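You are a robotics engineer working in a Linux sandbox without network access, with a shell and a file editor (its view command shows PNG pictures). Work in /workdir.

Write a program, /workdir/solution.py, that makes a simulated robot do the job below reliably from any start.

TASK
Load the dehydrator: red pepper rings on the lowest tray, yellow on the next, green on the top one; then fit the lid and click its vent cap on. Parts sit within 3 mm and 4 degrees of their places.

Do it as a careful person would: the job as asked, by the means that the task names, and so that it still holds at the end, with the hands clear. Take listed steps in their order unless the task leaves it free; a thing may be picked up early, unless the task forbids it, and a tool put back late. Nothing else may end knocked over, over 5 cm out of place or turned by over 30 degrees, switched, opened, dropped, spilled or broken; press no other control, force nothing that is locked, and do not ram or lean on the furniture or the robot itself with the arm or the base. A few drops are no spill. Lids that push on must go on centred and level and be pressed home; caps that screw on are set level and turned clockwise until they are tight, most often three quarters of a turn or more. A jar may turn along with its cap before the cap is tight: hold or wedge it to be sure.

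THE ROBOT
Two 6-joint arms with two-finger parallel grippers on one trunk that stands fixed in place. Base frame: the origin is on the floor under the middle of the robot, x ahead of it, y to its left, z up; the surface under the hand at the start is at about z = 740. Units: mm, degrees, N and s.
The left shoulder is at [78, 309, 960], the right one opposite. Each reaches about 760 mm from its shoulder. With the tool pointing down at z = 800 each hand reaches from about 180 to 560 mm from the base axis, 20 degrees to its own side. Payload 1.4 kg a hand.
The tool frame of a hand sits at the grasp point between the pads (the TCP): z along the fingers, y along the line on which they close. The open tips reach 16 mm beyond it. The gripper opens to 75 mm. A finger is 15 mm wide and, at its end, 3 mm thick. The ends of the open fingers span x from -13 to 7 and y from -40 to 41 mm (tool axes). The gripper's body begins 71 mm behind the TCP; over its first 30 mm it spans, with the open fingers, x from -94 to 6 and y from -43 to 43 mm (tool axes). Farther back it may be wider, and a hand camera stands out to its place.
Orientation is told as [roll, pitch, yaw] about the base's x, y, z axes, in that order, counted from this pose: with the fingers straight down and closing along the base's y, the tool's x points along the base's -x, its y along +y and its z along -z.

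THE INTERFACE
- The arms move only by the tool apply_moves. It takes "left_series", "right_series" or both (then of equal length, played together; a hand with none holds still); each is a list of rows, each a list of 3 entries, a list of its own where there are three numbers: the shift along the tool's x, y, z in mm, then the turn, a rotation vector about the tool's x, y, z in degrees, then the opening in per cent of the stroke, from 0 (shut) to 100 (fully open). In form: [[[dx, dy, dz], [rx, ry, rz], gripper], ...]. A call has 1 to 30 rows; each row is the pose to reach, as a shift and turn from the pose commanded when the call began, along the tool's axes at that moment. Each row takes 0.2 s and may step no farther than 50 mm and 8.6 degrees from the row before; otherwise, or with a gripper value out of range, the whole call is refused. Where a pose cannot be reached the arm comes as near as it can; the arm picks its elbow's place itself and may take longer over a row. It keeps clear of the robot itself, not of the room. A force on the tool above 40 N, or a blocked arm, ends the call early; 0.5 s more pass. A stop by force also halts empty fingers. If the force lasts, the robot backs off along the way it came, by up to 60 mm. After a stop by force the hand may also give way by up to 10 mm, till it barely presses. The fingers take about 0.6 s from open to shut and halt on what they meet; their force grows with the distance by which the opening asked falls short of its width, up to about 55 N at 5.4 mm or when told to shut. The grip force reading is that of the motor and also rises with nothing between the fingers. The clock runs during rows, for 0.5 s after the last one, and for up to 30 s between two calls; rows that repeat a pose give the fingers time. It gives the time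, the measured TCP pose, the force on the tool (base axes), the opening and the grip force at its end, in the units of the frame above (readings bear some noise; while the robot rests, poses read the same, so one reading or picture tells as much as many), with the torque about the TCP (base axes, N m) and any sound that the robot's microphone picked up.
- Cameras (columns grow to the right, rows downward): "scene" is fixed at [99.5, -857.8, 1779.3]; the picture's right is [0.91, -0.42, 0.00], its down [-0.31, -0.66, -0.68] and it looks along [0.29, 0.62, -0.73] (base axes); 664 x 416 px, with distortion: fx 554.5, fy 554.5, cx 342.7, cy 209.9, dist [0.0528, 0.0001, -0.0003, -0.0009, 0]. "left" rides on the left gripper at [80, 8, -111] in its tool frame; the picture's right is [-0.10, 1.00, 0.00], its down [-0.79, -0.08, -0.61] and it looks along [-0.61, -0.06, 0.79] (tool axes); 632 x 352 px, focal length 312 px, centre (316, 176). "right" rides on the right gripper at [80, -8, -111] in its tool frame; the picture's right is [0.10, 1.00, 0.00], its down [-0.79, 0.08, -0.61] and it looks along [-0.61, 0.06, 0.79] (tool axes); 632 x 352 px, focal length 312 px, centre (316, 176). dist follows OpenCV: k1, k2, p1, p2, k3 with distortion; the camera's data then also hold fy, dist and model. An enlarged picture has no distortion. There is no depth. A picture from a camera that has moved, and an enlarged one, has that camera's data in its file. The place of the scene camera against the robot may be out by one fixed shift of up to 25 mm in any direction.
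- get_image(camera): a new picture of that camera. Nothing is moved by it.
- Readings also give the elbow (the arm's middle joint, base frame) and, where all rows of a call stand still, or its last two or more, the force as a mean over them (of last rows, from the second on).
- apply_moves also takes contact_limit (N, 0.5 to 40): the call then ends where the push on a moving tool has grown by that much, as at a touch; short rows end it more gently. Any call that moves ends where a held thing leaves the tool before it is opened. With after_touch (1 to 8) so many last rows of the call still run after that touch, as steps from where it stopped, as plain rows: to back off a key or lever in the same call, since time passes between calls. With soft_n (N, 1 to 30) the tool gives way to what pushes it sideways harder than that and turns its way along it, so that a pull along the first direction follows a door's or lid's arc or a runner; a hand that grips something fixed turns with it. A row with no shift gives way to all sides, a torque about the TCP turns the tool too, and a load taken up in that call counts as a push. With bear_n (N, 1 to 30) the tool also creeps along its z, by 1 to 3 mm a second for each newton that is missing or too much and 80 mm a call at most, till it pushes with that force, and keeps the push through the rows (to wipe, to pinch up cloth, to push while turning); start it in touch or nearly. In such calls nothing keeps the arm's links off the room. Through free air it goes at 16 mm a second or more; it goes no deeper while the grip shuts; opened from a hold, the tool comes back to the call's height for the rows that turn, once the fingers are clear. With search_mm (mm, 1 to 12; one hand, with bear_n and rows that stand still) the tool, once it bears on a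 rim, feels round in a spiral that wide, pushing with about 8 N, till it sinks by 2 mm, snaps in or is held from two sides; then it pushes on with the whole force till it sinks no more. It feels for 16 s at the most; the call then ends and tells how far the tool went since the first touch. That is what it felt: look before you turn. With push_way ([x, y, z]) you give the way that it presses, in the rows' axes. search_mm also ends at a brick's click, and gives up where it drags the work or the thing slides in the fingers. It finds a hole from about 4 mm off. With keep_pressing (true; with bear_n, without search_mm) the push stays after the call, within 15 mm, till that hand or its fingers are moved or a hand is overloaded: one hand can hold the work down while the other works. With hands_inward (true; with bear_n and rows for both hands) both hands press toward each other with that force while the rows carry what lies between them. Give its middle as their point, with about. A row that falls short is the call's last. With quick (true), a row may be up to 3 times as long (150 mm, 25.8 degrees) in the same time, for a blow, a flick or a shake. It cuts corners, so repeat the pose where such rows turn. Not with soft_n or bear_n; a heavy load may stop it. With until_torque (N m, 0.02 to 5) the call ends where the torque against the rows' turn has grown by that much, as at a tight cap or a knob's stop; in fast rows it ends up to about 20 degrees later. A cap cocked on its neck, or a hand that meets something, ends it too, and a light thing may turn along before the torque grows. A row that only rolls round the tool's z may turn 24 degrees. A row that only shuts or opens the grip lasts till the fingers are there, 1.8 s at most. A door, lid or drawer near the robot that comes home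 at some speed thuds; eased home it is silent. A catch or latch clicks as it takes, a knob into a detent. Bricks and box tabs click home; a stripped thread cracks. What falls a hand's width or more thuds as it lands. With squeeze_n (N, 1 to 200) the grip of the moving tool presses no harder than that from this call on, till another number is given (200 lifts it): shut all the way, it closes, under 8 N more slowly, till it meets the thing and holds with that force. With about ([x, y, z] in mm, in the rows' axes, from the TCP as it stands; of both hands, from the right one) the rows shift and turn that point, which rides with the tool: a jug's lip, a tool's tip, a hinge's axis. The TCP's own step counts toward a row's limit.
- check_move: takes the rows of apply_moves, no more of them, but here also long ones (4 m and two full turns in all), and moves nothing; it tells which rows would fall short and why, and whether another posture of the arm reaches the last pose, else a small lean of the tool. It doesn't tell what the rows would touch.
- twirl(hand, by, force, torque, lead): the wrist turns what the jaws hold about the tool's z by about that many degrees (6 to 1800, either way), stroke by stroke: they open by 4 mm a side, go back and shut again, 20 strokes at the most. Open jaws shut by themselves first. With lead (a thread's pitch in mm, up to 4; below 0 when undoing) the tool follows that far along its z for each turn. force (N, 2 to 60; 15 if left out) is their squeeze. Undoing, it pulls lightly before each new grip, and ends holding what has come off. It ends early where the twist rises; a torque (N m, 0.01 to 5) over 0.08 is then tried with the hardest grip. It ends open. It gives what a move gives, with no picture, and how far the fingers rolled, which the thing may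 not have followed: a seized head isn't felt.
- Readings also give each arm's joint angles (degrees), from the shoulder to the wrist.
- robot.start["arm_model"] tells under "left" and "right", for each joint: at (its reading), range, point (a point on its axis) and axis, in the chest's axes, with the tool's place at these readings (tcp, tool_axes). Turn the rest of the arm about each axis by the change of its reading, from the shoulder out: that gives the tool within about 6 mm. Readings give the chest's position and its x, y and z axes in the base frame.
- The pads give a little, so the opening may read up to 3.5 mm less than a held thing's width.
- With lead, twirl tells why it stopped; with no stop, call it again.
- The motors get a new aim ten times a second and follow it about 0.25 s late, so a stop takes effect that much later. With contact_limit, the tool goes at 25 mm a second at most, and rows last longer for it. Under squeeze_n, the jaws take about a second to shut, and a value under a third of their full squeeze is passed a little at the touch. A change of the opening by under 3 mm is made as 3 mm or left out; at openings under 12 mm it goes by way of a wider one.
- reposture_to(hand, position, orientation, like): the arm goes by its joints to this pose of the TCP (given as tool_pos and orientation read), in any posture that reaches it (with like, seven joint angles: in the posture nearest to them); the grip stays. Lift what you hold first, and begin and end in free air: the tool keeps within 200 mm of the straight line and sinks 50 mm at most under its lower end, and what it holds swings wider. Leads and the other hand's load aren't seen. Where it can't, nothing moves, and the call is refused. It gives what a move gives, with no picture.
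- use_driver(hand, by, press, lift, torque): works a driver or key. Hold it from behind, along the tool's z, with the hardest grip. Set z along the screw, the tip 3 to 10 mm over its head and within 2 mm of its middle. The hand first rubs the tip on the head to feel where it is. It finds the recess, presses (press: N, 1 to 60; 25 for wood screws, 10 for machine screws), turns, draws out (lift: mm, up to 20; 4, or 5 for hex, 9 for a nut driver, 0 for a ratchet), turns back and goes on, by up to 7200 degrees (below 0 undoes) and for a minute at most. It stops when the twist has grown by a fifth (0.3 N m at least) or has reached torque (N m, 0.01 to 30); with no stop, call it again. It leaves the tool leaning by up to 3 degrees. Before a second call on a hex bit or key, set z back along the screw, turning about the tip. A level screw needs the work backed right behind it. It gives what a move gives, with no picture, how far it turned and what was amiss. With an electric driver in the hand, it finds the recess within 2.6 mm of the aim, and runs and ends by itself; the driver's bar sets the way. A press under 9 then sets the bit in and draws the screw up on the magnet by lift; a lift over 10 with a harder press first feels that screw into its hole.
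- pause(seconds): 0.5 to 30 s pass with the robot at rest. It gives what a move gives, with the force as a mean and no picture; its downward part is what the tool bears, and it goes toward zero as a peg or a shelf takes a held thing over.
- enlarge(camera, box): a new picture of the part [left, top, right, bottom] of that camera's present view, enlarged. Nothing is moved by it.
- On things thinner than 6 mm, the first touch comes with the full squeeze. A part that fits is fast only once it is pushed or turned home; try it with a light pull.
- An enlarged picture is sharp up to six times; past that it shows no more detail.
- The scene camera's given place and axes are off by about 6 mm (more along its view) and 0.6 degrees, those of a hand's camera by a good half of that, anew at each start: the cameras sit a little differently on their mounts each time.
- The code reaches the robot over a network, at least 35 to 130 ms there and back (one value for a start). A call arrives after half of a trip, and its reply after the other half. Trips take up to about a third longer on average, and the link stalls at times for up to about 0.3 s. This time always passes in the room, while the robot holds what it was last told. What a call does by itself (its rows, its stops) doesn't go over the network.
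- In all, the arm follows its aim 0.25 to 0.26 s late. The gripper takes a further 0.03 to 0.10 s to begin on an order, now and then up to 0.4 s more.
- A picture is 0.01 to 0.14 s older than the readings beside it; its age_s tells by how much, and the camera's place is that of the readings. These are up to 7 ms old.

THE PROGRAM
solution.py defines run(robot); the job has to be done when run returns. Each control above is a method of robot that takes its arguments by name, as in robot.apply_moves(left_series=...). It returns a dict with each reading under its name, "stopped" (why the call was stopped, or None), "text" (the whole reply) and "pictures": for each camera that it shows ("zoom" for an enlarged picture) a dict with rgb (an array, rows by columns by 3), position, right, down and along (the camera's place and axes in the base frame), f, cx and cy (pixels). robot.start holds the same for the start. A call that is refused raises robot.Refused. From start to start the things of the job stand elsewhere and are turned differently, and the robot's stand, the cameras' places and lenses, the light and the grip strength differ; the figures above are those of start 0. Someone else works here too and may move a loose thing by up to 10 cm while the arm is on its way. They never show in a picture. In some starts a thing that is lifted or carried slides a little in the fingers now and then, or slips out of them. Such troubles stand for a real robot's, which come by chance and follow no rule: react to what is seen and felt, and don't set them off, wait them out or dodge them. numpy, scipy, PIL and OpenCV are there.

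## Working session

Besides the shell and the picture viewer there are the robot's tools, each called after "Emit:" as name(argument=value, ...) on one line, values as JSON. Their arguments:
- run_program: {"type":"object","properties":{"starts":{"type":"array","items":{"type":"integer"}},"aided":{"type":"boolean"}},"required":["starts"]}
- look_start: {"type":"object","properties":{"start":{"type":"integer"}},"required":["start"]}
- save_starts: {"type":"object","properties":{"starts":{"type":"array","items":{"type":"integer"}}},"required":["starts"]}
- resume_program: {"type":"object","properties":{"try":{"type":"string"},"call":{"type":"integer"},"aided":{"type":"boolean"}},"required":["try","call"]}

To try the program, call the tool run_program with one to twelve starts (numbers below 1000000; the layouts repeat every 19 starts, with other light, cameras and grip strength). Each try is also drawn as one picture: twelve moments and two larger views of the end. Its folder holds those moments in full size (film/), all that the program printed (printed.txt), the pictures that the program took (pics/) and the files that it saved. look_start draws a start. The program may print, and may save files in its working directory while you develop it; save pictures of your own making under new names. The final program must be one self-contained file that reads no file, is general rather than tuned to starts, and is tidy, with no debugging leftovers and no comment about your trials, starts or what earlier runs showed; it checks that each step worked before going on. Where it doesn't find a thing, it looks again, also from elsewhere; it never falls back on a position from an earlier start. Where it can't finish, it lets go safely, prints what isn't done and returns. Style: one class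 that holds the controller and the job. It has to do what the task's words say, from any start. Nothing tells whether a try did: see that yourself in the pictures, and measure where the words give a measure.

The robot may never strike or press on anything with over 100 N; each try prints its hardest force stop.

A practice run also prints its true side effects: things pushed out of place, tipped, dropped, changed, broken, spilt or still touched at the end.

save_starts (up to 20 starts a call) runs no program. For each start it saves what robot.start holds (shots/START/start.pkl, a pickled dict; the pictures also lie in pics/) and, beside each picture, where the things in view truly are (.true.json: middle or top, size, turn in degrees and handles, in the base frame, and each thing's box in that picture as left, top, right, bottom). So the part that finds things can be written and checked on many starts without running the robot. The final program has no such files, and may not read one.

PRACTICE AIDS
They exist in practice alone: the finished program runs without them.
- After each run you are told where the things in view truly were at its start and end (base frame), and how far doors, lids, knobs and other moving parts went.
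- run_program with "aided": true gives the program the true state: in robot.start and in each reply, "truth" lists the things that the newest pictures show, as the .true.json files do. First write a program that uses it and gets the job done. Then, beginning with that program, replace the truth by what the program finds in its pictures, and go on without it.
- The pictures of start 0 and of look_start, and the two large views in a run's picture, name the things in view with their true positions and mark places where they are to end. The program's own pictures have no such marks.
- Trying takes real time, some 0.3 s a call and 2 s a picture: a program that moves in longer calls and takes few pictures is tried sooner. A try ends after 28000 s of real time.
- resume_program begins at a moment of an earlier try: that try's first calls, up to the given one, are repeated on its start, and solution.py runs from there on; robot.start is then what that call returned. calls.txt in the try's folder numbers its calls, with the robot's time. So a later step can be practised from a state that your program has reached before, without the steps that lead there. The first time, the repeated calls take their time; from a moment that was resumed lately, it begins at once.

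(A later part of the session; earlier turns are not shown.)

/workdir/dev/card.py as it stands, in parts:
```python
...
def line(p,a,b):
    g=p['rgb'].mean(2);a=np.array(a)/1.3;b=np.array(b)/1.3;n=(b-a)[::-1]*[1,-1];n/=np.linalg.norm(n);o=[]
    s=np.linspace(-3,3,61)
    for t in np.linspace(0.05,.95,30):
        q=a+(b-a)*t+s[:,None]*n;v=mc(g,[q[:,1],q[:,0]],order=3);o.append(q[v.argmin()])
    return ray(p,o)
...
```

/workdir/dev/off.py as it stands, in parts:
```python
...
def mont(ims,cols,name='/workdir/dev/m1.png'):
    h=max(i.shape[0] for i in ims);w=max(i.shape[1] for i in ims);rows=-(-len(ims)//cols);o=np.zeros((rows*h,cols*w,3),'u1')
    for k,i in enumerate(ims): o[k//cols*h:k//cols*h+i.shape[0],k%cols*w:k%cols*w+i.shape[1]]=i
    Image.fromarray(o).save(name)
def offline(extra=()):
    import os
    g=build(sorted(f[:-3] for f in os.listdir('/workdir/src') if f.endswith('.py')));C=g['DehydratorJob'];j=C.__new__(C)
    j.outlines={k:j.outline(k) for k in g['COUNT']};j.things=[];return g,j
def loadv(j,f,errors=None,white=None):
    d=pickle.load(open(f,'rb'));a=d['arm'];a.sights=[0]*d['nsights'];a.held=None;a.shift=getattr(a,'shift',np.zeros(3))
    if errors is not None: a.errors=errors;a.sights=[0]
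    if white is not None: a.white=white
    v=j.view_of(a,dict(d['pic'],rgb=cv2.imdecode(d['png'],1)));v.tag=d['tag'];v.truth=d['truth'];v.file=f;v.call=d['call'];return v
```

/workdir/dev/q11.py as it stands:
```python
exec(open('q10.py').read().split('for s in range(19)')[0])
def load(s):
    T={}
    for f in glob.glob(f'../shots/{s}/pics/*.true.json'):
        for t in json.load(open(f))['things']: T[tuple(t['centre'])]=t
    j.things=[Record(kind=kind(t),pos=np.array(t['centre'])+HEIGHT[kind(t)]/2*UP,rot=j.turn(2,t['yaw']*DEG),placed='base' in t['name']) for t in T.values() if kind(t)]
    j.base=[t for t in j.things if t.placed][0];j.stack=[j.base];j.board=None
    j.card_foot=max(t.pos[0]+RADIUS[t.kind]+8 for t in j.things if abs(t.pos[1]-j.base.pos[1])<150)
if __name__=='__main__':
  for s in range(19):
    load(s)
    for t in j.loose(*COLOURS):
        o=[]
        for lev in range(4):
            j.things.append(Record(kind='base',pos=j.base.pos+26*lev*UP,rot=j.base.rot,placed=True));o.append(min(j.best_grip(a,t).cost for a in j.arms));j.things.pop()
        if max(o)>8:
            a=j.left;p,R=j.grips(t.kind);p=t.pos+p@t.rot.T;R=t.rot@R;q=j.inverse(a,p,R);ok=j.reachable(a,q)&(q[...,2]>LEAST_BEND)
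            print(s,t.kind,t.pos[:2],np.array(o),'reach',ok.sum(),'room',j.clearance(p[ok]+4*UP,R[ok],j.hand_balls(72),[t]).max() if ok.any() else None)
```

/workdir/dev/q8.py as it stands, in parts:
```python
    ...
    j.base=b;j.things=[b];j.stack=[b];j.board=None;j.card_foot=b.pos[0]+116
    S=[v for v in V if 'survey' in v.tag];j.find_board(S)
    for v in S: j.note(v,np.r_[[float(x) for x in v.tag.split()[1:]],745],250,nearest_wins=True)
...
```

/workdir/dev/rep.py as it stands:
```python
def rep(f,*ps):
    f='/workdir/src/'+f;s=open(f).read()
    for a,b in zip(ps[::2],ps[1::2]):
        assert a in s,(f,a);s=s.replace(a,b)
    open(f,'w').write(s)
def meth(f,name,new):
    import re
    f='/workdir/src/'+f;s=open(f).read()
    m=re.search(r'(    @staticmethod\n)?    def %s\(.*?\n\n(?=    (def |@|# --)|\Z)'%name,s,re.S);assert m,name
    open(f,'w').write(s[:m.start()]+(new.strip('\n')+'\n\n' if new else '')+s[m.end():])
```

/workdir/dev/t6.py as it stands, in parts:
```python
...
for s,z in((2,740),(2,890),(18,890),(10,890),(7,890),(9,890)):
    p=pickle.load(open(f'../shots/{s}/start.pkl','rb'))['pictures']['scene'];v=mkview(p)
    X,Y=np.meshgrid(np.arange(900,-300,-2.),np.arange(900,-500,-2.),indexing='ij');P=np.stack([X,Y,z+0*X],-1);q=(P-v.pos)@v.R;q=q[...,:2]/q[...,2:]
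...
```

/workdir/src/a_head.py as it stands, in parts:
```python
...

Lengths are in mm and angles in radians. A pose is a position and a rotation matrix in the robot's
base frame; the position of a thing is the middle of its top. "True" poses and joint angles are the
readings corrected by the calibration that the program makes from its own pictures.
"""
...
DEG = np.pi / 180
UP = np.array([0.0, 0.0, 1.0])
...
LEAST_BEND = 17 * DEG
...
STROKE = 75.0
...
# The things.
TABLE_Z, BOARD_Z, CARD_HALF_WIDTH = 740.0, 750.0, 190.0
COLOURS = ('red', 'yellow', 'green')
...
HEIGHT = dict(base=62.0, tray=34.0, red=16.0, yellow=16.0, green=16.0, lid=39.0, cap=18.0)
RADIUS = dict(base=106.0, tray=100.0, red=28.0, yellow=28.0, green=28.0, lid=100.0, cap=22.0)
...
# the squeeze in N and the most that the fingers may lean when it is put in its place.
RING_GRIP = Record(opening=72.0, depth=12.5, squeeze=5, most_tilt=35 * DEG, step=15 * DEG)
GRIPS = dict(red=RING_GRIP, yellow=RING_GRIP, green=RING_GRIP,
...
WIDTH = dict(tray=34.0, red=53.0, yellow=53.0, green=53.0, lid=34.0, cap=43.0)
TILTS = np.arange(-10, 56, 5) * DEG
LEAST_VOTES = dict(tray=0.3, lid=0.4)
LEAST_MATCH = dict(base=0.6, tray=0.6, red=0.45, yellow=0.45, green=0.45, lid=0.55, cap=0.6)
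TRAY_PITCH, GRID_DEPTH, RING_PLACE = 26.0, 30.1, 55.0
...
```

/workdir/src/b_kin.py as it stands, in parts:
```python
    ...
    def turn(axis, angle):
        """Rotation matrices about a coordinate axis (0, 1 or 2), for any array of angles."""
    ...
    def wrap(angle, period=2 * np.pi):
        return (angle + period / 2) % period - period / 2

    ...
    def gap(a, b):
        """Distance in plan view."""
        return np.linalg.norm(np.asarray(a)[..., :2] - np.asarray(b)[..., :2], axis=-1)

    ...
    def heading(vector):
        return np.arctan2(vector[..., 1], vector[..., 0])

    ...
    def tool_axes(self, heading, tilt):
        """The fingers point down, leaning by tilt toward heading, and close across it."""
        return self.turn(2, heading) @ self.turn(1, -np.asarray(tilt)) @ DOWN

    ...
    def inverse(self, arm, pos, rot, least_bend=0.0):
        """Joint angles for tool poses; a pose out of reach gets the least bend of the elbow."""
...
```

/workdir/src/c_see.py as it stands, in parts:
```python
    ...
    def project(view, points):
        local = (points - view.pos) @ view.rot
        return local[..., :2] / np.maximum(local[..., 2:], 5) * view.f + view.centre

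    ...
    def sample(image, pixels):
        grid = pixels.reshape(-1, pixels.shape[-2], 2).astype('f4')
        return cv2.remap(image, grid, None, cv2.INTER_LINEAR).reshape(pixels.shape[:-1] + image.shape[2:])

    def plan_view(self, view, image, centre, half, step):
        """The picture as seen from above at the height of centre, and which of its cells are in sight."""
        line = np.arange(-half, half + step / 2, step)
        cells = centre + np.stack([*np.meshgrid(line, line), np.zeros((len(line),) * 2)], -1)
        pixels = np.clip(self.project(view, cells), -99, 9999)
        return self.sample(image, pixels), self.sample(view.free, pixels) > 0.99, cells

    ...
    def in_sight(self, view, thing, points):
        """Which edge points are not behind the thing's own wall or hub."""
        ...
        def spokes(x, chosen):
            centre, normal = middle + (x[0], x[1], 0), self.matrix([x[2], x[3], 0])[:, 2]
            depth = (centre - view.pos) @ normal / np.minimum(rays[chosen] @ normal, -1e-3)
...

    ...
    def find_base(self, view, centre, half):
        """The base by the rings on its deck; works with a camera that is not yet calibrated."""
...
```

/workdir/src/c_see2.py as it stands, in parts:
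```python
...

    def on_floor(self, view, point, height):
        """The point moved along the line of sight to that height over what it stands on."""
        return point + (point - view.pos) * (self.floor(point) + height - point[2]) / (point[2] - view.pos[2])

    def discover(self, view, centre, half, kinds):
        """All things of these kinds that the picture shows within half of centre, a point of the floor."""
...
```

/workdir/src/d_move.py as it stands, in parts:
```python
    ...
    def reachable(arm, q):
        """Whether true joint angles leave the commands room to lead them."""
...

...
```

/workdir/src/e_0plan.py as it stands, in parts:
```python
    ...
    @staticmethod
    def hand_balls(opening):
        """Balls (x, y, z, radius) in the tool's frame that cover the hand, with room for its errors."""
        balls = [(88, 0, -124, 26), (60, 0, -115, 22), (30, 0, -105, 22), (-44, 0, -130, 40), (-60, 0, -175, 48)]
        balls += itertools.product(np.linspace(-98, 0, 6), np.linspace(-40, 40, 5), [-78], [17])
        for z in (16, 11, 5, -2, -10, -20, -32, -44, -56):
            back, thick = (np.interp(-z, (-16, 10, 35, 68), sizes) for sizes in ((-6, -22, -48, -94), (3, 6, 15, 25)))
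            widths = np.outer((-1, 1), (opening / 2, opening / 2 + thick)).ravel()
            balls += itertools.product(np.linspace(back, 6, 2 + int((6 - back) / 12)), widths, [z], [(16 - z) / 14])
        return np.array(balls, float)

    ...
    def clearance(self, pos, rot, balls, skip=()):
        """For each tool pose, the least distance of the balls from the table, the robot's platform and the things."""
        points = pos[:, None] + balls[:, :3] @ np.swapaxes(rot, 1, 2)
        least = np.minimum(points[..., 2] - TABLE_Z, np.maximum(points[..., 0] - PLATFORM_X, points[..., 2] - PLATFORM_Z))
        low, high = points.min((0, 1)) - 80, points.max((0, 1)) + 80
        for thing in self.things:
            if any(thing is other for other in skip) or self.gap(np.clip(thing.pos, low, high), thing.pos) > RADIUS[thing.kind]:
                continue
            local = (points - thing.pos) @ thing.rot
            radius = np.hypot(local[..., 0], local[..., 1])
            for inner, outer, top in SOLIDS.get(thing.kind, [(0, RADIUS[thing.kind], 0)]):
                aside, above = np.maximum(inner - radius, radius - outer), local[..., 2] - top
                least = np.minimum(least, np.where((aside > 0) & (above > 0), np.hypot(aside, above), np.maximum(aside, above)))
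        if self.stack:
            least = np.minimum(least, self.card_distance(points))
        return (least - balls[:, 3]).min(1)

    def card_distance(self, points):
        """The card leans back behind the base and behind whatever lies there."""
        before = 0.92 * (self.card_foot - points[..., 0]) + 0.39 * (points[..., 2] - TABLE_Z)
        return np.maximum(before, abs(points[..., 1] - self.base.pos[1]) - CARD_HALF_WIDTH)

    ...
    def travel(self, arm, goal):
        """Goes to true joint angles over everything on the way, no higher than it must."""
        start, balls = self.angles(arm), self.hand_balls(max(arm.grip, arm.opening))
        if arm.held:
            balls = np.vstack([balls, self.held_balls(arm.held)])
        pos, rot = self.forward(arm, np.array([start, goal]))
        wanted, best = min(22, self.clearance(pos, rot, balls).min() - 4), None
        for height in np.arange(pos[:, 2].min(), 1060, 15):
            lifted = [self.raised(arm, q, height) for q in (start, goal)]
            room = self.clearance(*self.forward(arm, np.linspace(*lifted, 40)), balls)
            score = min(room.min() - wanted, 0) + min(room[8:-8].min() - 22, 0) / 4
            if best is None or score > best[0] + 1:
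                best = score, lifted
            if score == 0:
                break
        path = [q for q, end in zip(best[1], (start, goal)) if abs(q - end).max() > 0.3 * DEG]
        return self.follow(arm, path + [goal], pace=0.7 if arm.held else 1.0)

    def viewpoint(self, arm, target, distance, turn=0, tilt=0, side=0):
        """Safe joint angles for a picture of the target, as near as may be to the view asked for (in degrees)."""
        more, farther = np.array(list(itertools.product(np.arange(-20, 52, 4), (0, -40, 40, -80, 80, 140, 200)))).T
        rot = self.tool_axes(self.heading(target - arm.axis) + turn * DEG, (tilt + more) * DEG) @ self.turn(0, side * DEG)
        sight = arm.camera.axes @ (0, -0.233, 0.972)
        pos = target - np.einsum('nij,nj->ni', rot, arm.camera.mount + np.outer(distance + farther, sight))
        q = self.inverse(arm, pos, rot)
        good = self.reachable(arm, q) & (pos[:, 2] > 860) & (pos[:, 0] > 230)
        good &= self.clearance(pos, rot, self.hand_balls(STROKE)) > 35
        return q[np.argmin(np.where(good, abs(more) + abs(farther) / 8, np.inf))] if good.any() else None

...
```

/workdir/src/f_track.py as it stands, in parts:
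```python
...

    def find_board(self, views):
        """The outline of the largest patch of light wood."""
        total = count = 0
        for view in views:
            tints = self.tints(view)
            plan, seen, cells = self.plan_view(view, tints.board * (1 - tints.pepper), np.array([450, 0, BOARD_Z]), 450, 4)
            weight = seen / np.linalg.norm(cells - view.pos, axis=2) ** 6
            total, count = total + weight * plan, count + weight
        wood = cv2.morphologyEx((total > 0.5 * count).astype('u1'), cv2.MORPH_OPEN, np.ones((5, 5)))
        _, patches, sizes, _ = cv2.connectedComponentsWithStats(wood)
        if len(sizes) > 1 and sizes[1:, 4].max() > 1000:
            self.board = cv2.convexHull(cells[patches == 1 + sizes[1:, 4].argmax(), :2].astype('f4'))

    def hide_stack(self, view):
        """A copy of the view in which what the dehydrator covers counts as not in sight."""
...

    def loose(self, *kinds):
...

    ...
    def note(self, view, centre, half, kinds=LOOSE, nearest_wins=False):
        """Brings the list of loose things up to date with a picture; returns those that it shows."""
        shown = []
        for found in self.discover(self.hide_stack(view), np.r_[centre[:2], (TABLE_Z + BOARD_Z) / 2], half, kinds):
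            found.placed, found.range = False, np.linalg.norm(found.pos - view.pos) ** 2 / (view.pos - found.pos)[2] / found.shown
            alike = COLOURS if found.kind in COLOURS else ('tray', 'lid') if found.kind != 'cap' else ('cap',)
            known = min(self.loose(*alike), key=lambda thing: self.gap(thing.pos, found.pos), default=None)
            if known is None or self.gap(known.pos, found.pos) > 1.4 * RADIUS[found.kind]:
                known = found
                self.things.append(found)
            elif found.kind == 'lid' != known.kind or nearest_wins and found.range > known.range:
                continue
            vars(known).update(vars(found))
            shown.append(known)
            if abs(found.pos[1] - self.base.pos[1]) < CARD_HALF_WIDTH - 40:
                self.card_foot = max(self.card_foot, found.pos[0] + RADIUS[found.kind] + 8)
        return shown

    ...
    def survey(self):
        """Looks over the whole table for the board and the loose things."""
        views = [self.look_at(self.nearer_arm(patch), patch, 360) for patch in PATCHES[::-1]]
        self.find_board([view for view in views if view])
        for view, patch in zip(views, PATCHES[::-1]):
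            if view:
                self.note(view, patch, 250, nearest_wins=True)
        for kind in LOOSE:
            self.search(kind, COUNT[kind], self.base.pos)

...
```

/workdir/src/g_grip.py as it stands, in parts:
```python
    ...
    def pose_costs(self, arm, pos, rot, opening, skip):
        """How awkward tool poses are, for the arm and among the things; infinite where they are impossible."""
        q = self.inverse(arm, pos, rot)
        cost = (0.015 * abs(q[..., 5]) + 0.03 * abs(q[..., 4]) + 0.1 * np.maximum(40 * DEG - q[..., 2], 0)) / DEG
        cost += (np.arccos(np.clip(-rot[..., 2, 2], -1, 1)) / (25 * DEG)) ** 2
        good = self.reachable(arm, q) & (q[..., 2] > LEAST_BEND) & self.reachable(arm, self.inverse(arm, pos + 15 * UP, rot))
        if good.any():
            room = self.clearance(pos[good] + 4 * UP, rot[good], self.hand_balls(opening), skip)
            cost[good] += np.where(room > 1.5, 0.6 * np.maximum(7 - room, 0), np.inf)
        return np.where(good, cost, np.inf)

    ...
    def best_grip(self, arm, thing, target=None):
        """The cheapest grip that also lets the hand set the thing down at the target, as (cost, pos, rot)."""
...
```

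```bash
cd /workdir/dev && cat > q12.py <<'E'
from off import *
g,j=offline();globals().update(g);ims=[]
for s in range(19):
    P=pickle.load(open(f'../shots/{s}/start.pkl','rb'))['pictures']['scene'];T=json.load(open(f'../shots/{s}/pics/000_scene.true.json'))['things']
    B=[t for t in T if 'base' in t['name']];B=np.array(B[0]['centre']) if B else np.array([460,270,0])
    v=Record(pos=np.array(P['position']),rot=np.array([P['right'],P['down'],P['along']]).T,f=P['f'],centre=np.array([P['cx'],P['cy']]),free=np.ones(P['rgb'].shape[:2],'f4'))
    im=j.plan_view(v,P['rgb'],np.array([B[0]+150,B[1]-60,740]),300,2)[0].transpose(1,0,2)[::-1,::-1].copy()
    for dx in(100,150,200,250): cv2.line(im,(0,150-(dx-150)//2),(300,150-(dx-150)//2),(255,0,0),1)
    for dy in(-150,0,150): cv2.line(im,(150-(dy+60)//2,0),(150-(dy+60)//2,300),(0,0,255),1)
    cv2.putText(im,'%d: %d %d'%(s,*B[:2]),(2,12),0,.45,(255,255,0));ims.append(im)
mont(ims,7)
E
python3 q12.py && echo ok
```

```text
ok
```

View /workdir/dev/m1.png

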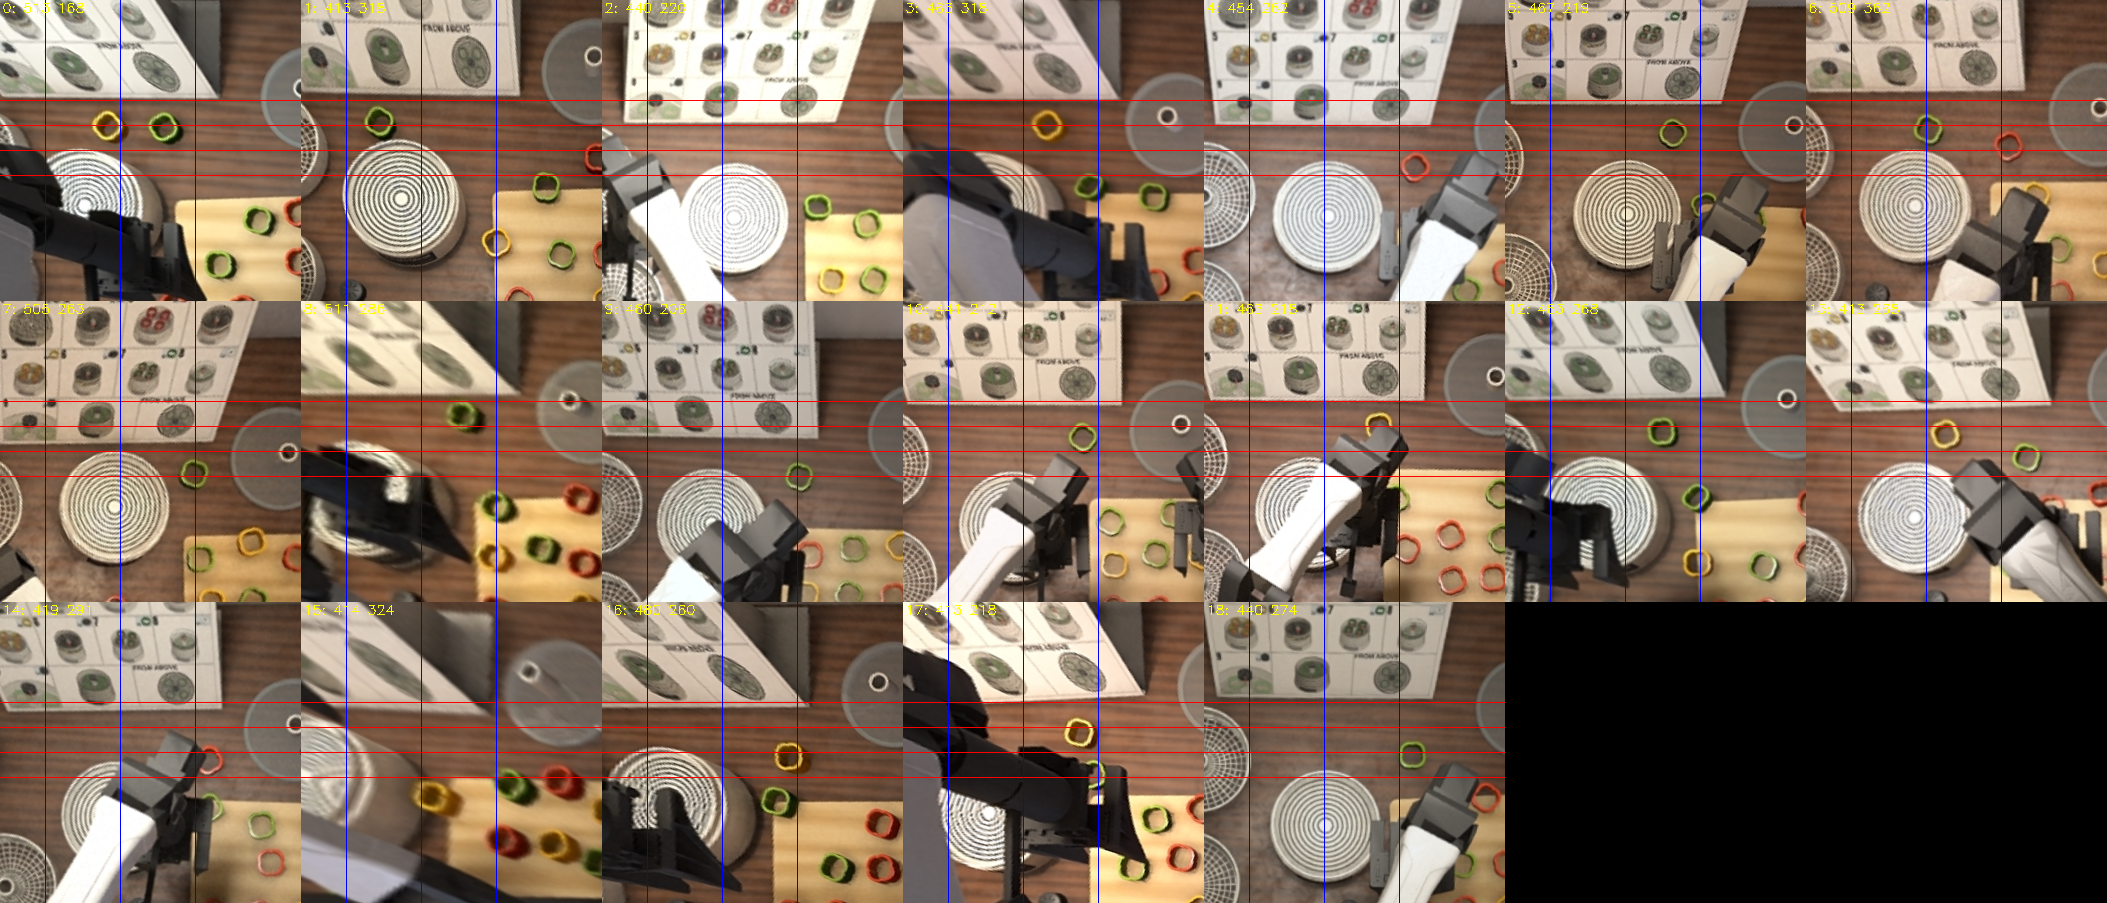

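```bash
cd /workdir/dev && python3 - <<'E'
from rep import *
meth('f_track.py','find_board','''
    def floor_map(self, views, images, centre, half):
        """A plan of what the images show on a level, each place taken from the nearest views."""
        total = count = 0
        for view, image in zip(views, images):
            plan, seen, cells = self.plan_view(self.hide_stack(view), image, centre, half, 4)
            weight = seen * (400 / np.linalg.norm(cells - view.pos, axis=2)) ** 6
            total, count = total + weight * plan, count + weight
        return total / (count + 1e-6), cells

    def find_board_and_card(self, views):
        """The outline of the largest patch of light wood, and where the table's brown ends behind the base."""
        tints = [self.tints(view) for view in views]
        wood, cells = self.floor_map(views, [tint.board * (1 - tint.pepper) for tint in tints], np.array([450, 0, BOARD_Z]), 450)
        _, patches, sizes, _ = cv2.connectedComponentsWithStats(cv2.morphologyEx((wood > 0.5).astype('u1'), cv2.MORPH_OPEN, np.ones((5, 5))))
        if len(sizes) > 1 and sizes[1:, 4].max() > 1000:
            self.board = cv2.convexHull(cells[patches == 1 + sizes[1:, 4].argmax(), :2].astype('f4'))
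        grey, cells = self.floor_map(views, [tint.grey for tint in tints], self.base.pos + (230, 0, -HEIGHT['base']), 112)
        self.card_foot = cells[0, (np.median(grey, axis=0) > 0.5).argmax(), 0] - 5
''')
rep('f_track.py',"self.find_board([","self.find_board_and_card([","""            if abs(found.pos[1] - self.base.pos[1]) < CARD_HALF_WIDTH - 40:
                self.card_foot = max(self.card_foot, found.pos[0] + RADIUS[found.kind] + 8)
""","")
rep('a_head.py',"740.0, 750.0, 190.0","740.0, 750.0, 225.0")
rep('e_0plan.py',"The card leans back behind the base and behind whatever lies there.","The instruction card leans back behind the base.",
"""    def hand_balls(opening):""","""    def hand_balls(arm, opening):""","balls = [(88, 0, -124, 26), (60, 0, -115, 22), (30, 0, -105, 22),","balls = [(88, arm.axis[1] / 38, -124, 21), (60, 0, -120, 21), (30, 0, -110, 22),",
"self.hand_balls(max(","self.hand_balls(arm, max(","self.hand_balls(STROKE)","self.hand_balls(arm, STROKE)")
rep('g_grip.py',"self.hand_balls(opening)","self.hand_balls(arm, opening)")
E
sed -i 's/j.find_board(S)/j.find_board_and_card(S);print(j.card_foot-b.pos[0])/' q8.py; python3 q8.py 012_start0 012_start8 012_start9 | cut -c1-100
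sed -i 's/j.card_foot=max.*<150)/j.card_foot=j.base.pos[0]+210/; s/hand_balls(72)/hand_balls(a,72)/' q11.py; python3 q11.py
```

```text
229.00000000000006
012_start0 8.1s [268.72 357.04] [ 268. -322.] [552.  38.] b0.99(-11,9,0 y0) c0.82 ??299,203 g0.73(-7
232.99999999999994
012_start8 8.0s [268.03 361.15] [ 264. -226.] [536. 134.] b0.99(-2,1,0 y1) c0.66 ??331,268 g0.81(-5,
181.00000000000006
012_start9 8.1s [361.17 271.12] [ 200. -286.] [472.  78.] b0.99(13,-2,0 y-1) c0.76 ??280,135 g0.78(7
0 yellow [684. 164.] [inf inf inf inf] reach 23 room -8.731168897425764
0 green [683.  56.] [inf inf inf inf] reach 12 room -0.3697665425507921
6 green [668. 345.] [5.61  inf  inf  inf] reach 38 room 4.74355652982149
```

```bash
cd /workdir/dev && cat > q13.py <<'E'
from q11 import *
load(0);j.card_foot=j.base.pos[0]+229;a=j.left
for t in j.loose(*COLOURS):
    if t.pos[0]<650: continue
    for name,op,back,lats,sides in(('centre',72,9,[0],[0]),('off',75,14,[-6,0,6],[0]),('wall',22,9,[-22,22],[0]),('hook',0,20,[-8,0,8],[0]),('hookside',0,20,[-8,0,8],[-20,-10,0,10,20])):
        G=np.array(list(itertools.product(np.arange(-100,60,5)*DEG,np.arange(20,56,2.5)*DEG,lats,np.array(sides)*DEG)));h,ti,lat,sd=G.T
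        R=j.tool_axes(h,ti)@j.turn(0,sd);p=t.pos+np.c_[-back*np.sin(ti)*np.cos(h)-lat*np.sin(h),-back*np.sin(ti)*np.sin(h)+lat*np.cos(h),-12.5+16*np.cos(ti)+6*np.sin(ti)]
        q=j.inverse(a,p,R);ok=j.reachable(a,q)&(q[...,2]>LEAST_BEND);c=j.clearance(p[ok]+4*UP,R[ok],j.hand_balls(a,op),[t]);i=c.argmax()
        who=[(o.kind,o.pos[:2]) for o in j.things if o is not t and j.clearance(p[ok][i:i+1]+4*UP,R[ok][i:i+1],j.hand_balls(a,op),[t,o])>c[i]+.01]
        print(t.kind,name,ok.sum(),(c>2).sum(),'%.1f'%c[i],G[ok][i]/[DEG,DEG,1,DEG],q[ok][i]/DEG,who)
E
python3 q13.py
```

```text
yellow centre 127 0 -6.6 [-45.   42.5   0.    0. ] [  -7.6    76.87   24.21 -137.13  -24.22  -29.41] [('base', array([513., 168.]))]
yellow off 416 0 -4.5 [-40.  40.   6.   0.] [  -7.92   78.04   20.88 -134.33  -19.96  -25.65] [('base', array([513., 168.]))]
yellow wall 267 0 1.3 [-40.  45.  22.   0.] [  -5.99   76.72   26.09 -142.46  -23.3   -25.51] [('base', array([513., 168.]))]
yellow hook 435 0 1.9 [-55.   42.5  -8.    0. ] [  -6.48   79.14   18.8  -129.19  -30.41  -39.82] [('base', array([513., 168.]))]
yellow hookside 2475 4 2.5 [-30.   47.5   8.   20. ] [  -2.98   79.71   21.86 -137.6   -38.27  -23.01] [('base', array([513., 168.]))]
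green centre 60 2 5.4 [10.  52.5  0.   0. ] [ -27.21   79.     25.9  -150.97   28.67   24.81] [('base', array([513., 168.]))]
green off 199 4 6.7 [10.  52.5 -6.   0. ] [ -27.93   79.34   25.14 -150.27   29.19   25.38] []
green wall 123 1 6.7 [  5.   52.5 -22.    0. ] [ -28.25   81.87   20.3  -149.63   25.79   21.76] []
green hook 226 4 7.5 [10. 50. -8.  0.] [ -27.97   81.26   19.54 -144.     28.12   26.64] []
green hookside 1307 46 7.5 [10. 50. -8.  0.] [ -27.97   81.26   19.54 -144.     28.12   26.64] []
```

```bash
cd /workdir/dev && cat > q13.py <<'E'
from q11 import *
load(0);j.card_foot=j.base.pos[0]+229;a=j.left
for t in j.loose(*COLOURS):
    if t.pos[0]<650: continue
    for sp in(-120,-90,-60,-30,0,30,60,90,120):
        G=np.array(list(itertools.product(np.arange(-70,50,10)*DEG,np.arange(20,56,5)*DEG,[0],[sp*DEG])));h,ti,lat,sd=G.T;back=4
        R=j.tool_axes(h,ti)@j.turn(2,sd);tip=t.pos+np.c_[back*np.cos(h),back*np.sin(h),-12.5+6*np.sin(ti)];p=tip-16*R[:,:,2]
        q=j.inverse(a,p,R);ok=j.reachable(a,q)&(q[...,2]>LEAST_BEND)
        if not ok.any(): continue
        c=j.clearance(p[ok]+4*UP,R[ok],j.hand_balls(a,0),[t]);i=c.argmax()
        who=[(o.kind,o.pos[:2]) for o in j.things if o is not t and j.clearance(p[ok][i:i+1]+4*UP,R[ok][i:i+1],j.hand_balls(a,0),[t,o])>c[i]+.01]
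        print(t.kind,sp,ok.sum(),(c>2).sum(),'%.1f'%c[i],G[ok][i]/[DEG,DEG,1,DEG],q[ok][i]/DEG,who)
E
python3 q13.py
```

```text
yellow -120 21 0 -9.3 [ -30.   30.    0. -120.] [  -5.17   75.61   29.72 -132.98  -12.12   98.17] [('base', array([513., 168.]))]
yellow -90 37 1 6.9 [-50.  50.   0. -90.] [  -0.38   83.25   22.2  -143.12  -35.7    52.92] [('base', array([513., 168.]))]
yellow -60 46 0 -0.9 [-30.  40.   0. -60.] [  -5.6    74.83   31.08 -143.29  -15.4    40.84] [('base', array([513., 168.]))]
yellow -30 38 0 -3.4 [-10.  35.   0. -30.] [ -10.36   77.1    22.07 -134.17    0.21   30.3 ] [('base', array([513., 168.]))]
yellow 0 33 0 -0.8 [-50.  45.   0.   0.] [  -6.49   76.89   25.05 -137.9   -29.13  -33.87] [('base', array([513., 168.]))]
yellow 30 40 0 -2.5 [-40.  35.   0.  30.] [ -11.01   78.19   19.27 -128.95  -16.14  -54.42] [('base', array([513., 168.]))]
yellow 60 45 0 -4.4 [-60.  35.   0.  60.] [  -8.64   77.32   22.1  -123.04  -26.61 -105.69] [('base', array([513., 168.]))]
yellow 90 36 0 -0.7 [-20.  25.   0.  90.] [ -15.75   79.59   17.09 -121.62   -1.8   -93.85] [('base', array([513., 168.]))]
yellow 120 19 0 -19.1 [  0.  25.   0. 120.] [ -18.15   79.49   19.29 -122.68    7.57 -103.45] [('base', array([513., 168.]))]
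green -120 12 0 -8.3 [ -50.   45.    0. -120.] [ -11.26   85.21   19.16 -142.33  -26.26   90.44] [('base', array([513., 168.]))]
green -90 24 0 -6.6 [-30.  40.   0. -90.] [ -15.27   77.97   28.28 -145.31   -9.41   78.61] [('base', array([513., 168.]))]
green -60 27 0 -0.7 [ 10.  40.   0. -60.] [ -23.17   77.97   24.23 -137.29   20.59   86.6 ] [('base', array([513., 168.]))]
green -30 20 3 7.0 [ 20.  50.   0. -30.] [ -27.09   80.54   21.23 -140.83   34.13   64.66] []
green 0 19 1 5.5 [10. 50.  0.  0.] [ -26.92   81.54   19.04 -144.19   27.4    25.78] [('base', array([513., 168.]))]
green 30 20 0 -7.1 [-60.  50.   0.  30.] [ -16.14   78.24   26.27 -145.19  -32.06  -61.7 ] [('base', array([513., 168.]))]
green 60 26 1 7.8 [-20.  40.   0.  60.] [ -25.42   80.03   20.89 -140.79    3.48  -55.84] []
green 90 26 5 9.8 [ 0. 50.  0. 90.] [ -30.58   78.87   33.02 -157.62   22.94  -69.2 ] []
green 120 11 2 3.6 [  0.  40.   0. 120.] [ -29.78   81.48   23.8  -141.34   18.62  -96.33] [('base', array([513., 168.]))]
```

```bash
cd /workdir/dev && cat > q13.py <<'E'
from q11 import *
load(0);j.card_foot=j.base.pos[0]+229;a=j.left
for t in j.loose(*COLOURS):
    if t.pos[0]<650: continue
    for lat in(-45,-39,39,45):
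        G=np.array(list(itertools.product(np.arange(-70,50,5)*DEG,np.arange(20,56,5)*DEG)));h,ti=G.T;back=9
        R=j.tool_axes(h,ti);p=t.pos+np.c_[-back*np.sin(ti)*np.cos(h)-lat*np.sin(h),-back*np.sin(ti)*np.sin(h)+lat*np.cos(h),-12.5+16*np.cos(ti)+6*np.sin(ti)]
        q=j.inverse(a,p,R);ok=j.reachable(a,q)&(q[...,2]>LEAST_BEND)
        c=j.clearance(p[ok]+4*UP,R[ok],j.hand_balls(a,75),[t]);i=c.argmax()
        who=[(o.kind,o.pos[:2]) for o in j.things if o is not t and j.clearance(p[ok][i:i+1]+4*UP,R[ok][i:i+1],j.hand_balls(a,75),[t,o])>c[i]+.01]
        print(t.kind,lat,ok.sum(),(c>2).sum(),'%.1f'%c[i],G[ok][i]/DEG,q[ok][i]/DEG,who)
for dy in(20,35,50,70):
    t=[t for t in j.loose('yellow') if t.pos[0]>650][0];t.pos[1]=164+dy;print(dy,j.best_grip(a,t).cost)
E
python3 q13.py
```

```text
yellow -45 76 0 -7.9 [-35.  35.] [ -13.99   74.18   26.91 -134.26  -11.87  -17.46] [('base', array([513., 168.]))]
yellow -39 76 0 -7.9 [-35.  35.] [ -13.42   75.3    24.63 -133.    -12.18  -17.95] [('base', array([513., 168.]))]
yellow 39 77 2 7.1 [-35.  45.] [  -5.09   77.43   24.89 -143.23  -20.65  -22.13] [('base', array([513., 168.]))]
yellow 45 76 2 7.5 [-35.  45.] [  -4.57   79.12   21.39 -141.28  -20.98  -22.55] []
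green -45 39 1 7.5 [-5. 50.] [ -28.57   82.67   17.55 -147.75   17.84   15.66] []
green -39 38 1 2.5 [-5. 50.] [ -28.03   81.08   20.84 -149.56   17.44   15.28] [('base', array([513., 168.]))]
green 39 38 0 -13.4 [20. 50.] [ -25.53   75.49   30.7  -146.05   33.14   33.22] [('base', array([513., 168.]))]
green 45 40 0 -11.1 [20. 45.] [ -24.16   78.65   21.4  -135.71   29.51   34.48] [('base', array([513., 168.]))]
20 inf
35 inf
50 inf
70 9.197684414532182
```

```bash
cd /workdir/dev && python3 - <<'E'
from rep import *
rep('e_0plan.py',"""        if self.stack:
""","""        if self.board is not None:
            edges = self.board[:, 0] - np.roll(self.board[:, 0], 1, axis=0)
            outward = edges[:, ::-1] * (1, -1) / np.linalg.norm(edges, axis=1, keepdims=True)
            aside = (points[..., :2] @ outward.T - (self.board[:, 0] * outward).sum(1)).max(-1)
            least = np.minimum(least, np.where(balls[:, 3] > 10, np.maximum(aside, points[..., 2] - BOARD_Z), np.inf))
        if self.stack:
""")
rep('f_track.py',"""            self.board = cv2.convexHull(cells[patches == 1 + sizes[1:, 4].argmax(), :2].astype('f4'))
""","""            self.board = cv2.boxPoints(cv2.minAreaRect(cells[patches == 1 + sizes[1:, 4].argmax(), :2].astype('f4')))
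""")
rep('e_0plan.py',"""self.board[:, 0] - np.roll(self.board[:, 0], 1, axis=0)""","self.board - np.roll(self.board, 1, axis=0)","(self.board[:, 0] * outward)","(self.board * outward)")
rep('a_head.py',"""RING_GRIP = Record(opening=72.0, depth=12.5, squeeze=5, most_tilt=35 * DEG, step=15 * DEG)""","""RING_GRIP = Record(opening=72.0, depth=12.5, squeeze=6, most_tilt=35 * DEG, step=15 * DEG)""",
"TILTS = np.arange(-10, 56, 5) * DEG\n","TILTS = np.arange(-10, 56, 5) * DEG\nHOVER = 40.0\n")
rep('c_see2.py','''    def on_floor(''','''    def turn_to_spokes(self, view, tray):
        """Gives a tray the turn of its 36 spokes."""
        angle = np.arange(360) * DEG
        points = np.vstack([np.c_[radius * np.cos(angle), radius * np.sin(angle), np.full(360, -GRID_DEPTH), angle] for radius in (53, 64, 74)])
        points = self.in_sight(view, tray, points)
        pixels = self.project(view, tray.pos + points[:, :3] @ tray.rot.T)
        seen = self.sample(view.free, pixels) > 0.99
        light = np.log(self.sample(view.grey, pixels)[seen] + 10)
        tray.rot = tray.rot @ self.turn(2, np.angle((light - light.mean()) @ np.exp(36j * points[seen, 3])) / 36)

    def front_of_base(self, views):
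        """The heading of the dark label on the base's wall."""
        angle, total, count = np.arange(720) * DEG / 2, 0, 1e-6
        ring = RADIUS['base'] * np.c_[np.cos(angle), np.sin(angle), 0 * angle]
        for view, middle in views:
            label, wall = (self.project(view, middle + ring + np.array(depths)[:, None, None] * UP) for depths in LABEL_DEPTHS)
            eye = view.pos - middle - ring
            facing = np.maximum((eye * ring).sum(1) / np.linalg.norm(eye, axis=1) / RADIUS['base'] - 0.25, 0)
            weight = facing * (self.sample(view.free, np.vstack([label, wall])).min(0) > 0.99)
            dark = 1 - self.sample(view.grey, label).mean(0) / (self.sample(view.grey, wall).mean(0) + 1)
            total, count = total + weight * (np.clip(dark / 0.4, 0, 1) - 0.5), count + weight
        box = abs(self.wrap(angle[:, None] - angle)) < LABEL_HALF_ANGLE
        return angle[(box @ (total / (count + 0.02))).argmax()]

    def on_floor(''')
E
cat > q14.py <<'E'
from off import *
g,j=offline();globals().update(g);ims=[]
for s in(0,8,9):
    V=[loadv(j,f) for f in sorted(glob.glob(f'../runs/012_start{s}/v*.pkl'))];yaw=[t['yaw'] for t in V[1].truth if 'base' in t['name']][0]
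    for v in V[1:18]:
        a=[u.arm for u in V if u.arm.name==v.arm.name][-1];v=loadv(j,v.file,a.errors,a.white);b=j.find_base(v,np.array([480,230,802.]),200)
        an=np.arange(-120,120,.5)*DEG+(yaw-90)*DEG;z=-np.arange(0,64,1.);P=b.pos+np.stack([106*np.cos(an)+0*z[:,None],106*np.sin(an)+0*z[:,None],z[:,None]+0*an],-1)
        e=v.pos-P[30];face=(e[:,0]*np.cos(an)+e[:,1]*np.sin(an))/np.linalg.norm(e,axis=1)
        if face[180:300].max()>.4:
            im=np.clip(255*(j.sample(v.rgb,j.project(v,P))/255)**.6,0,255).astype('u1');im[:,face<.25]=0;im[:4,::20]=(255,0,0);im[::10,240:244]=(255,255,0);cv2.putText(im,'%d%s'%(s,v.arm.name[0]),(0,20),0,.5,(255,255,0));ims.append(im)
    o=[]
    for v in V[18:]:
        for t in j.discover(v,np.r_[[float(x) for x in v.tag.split()[1:]],745],250,['tray']) if not setattr(j,'board',None) else 0:
            j.turn_to_spokes(v,t);u=min(v.truth,key=lambda u:j.gap(u['centre'],t.pos));o.append(j.wrap(j.heading(t.rot[:,0])/DEG-u['yaw'],10))
    print(np.array(o))
mont(ims[:27],3)
E
python3 q14.py && echo ok
```

```text
[ 0.84  0.77 -0.04  0.12]
[ 0.33  0.39 -0.06  0.63 -0.17  0.2 ]
[-0.5  -0.4  -1.27 -0.63 -1.65]
ok
```

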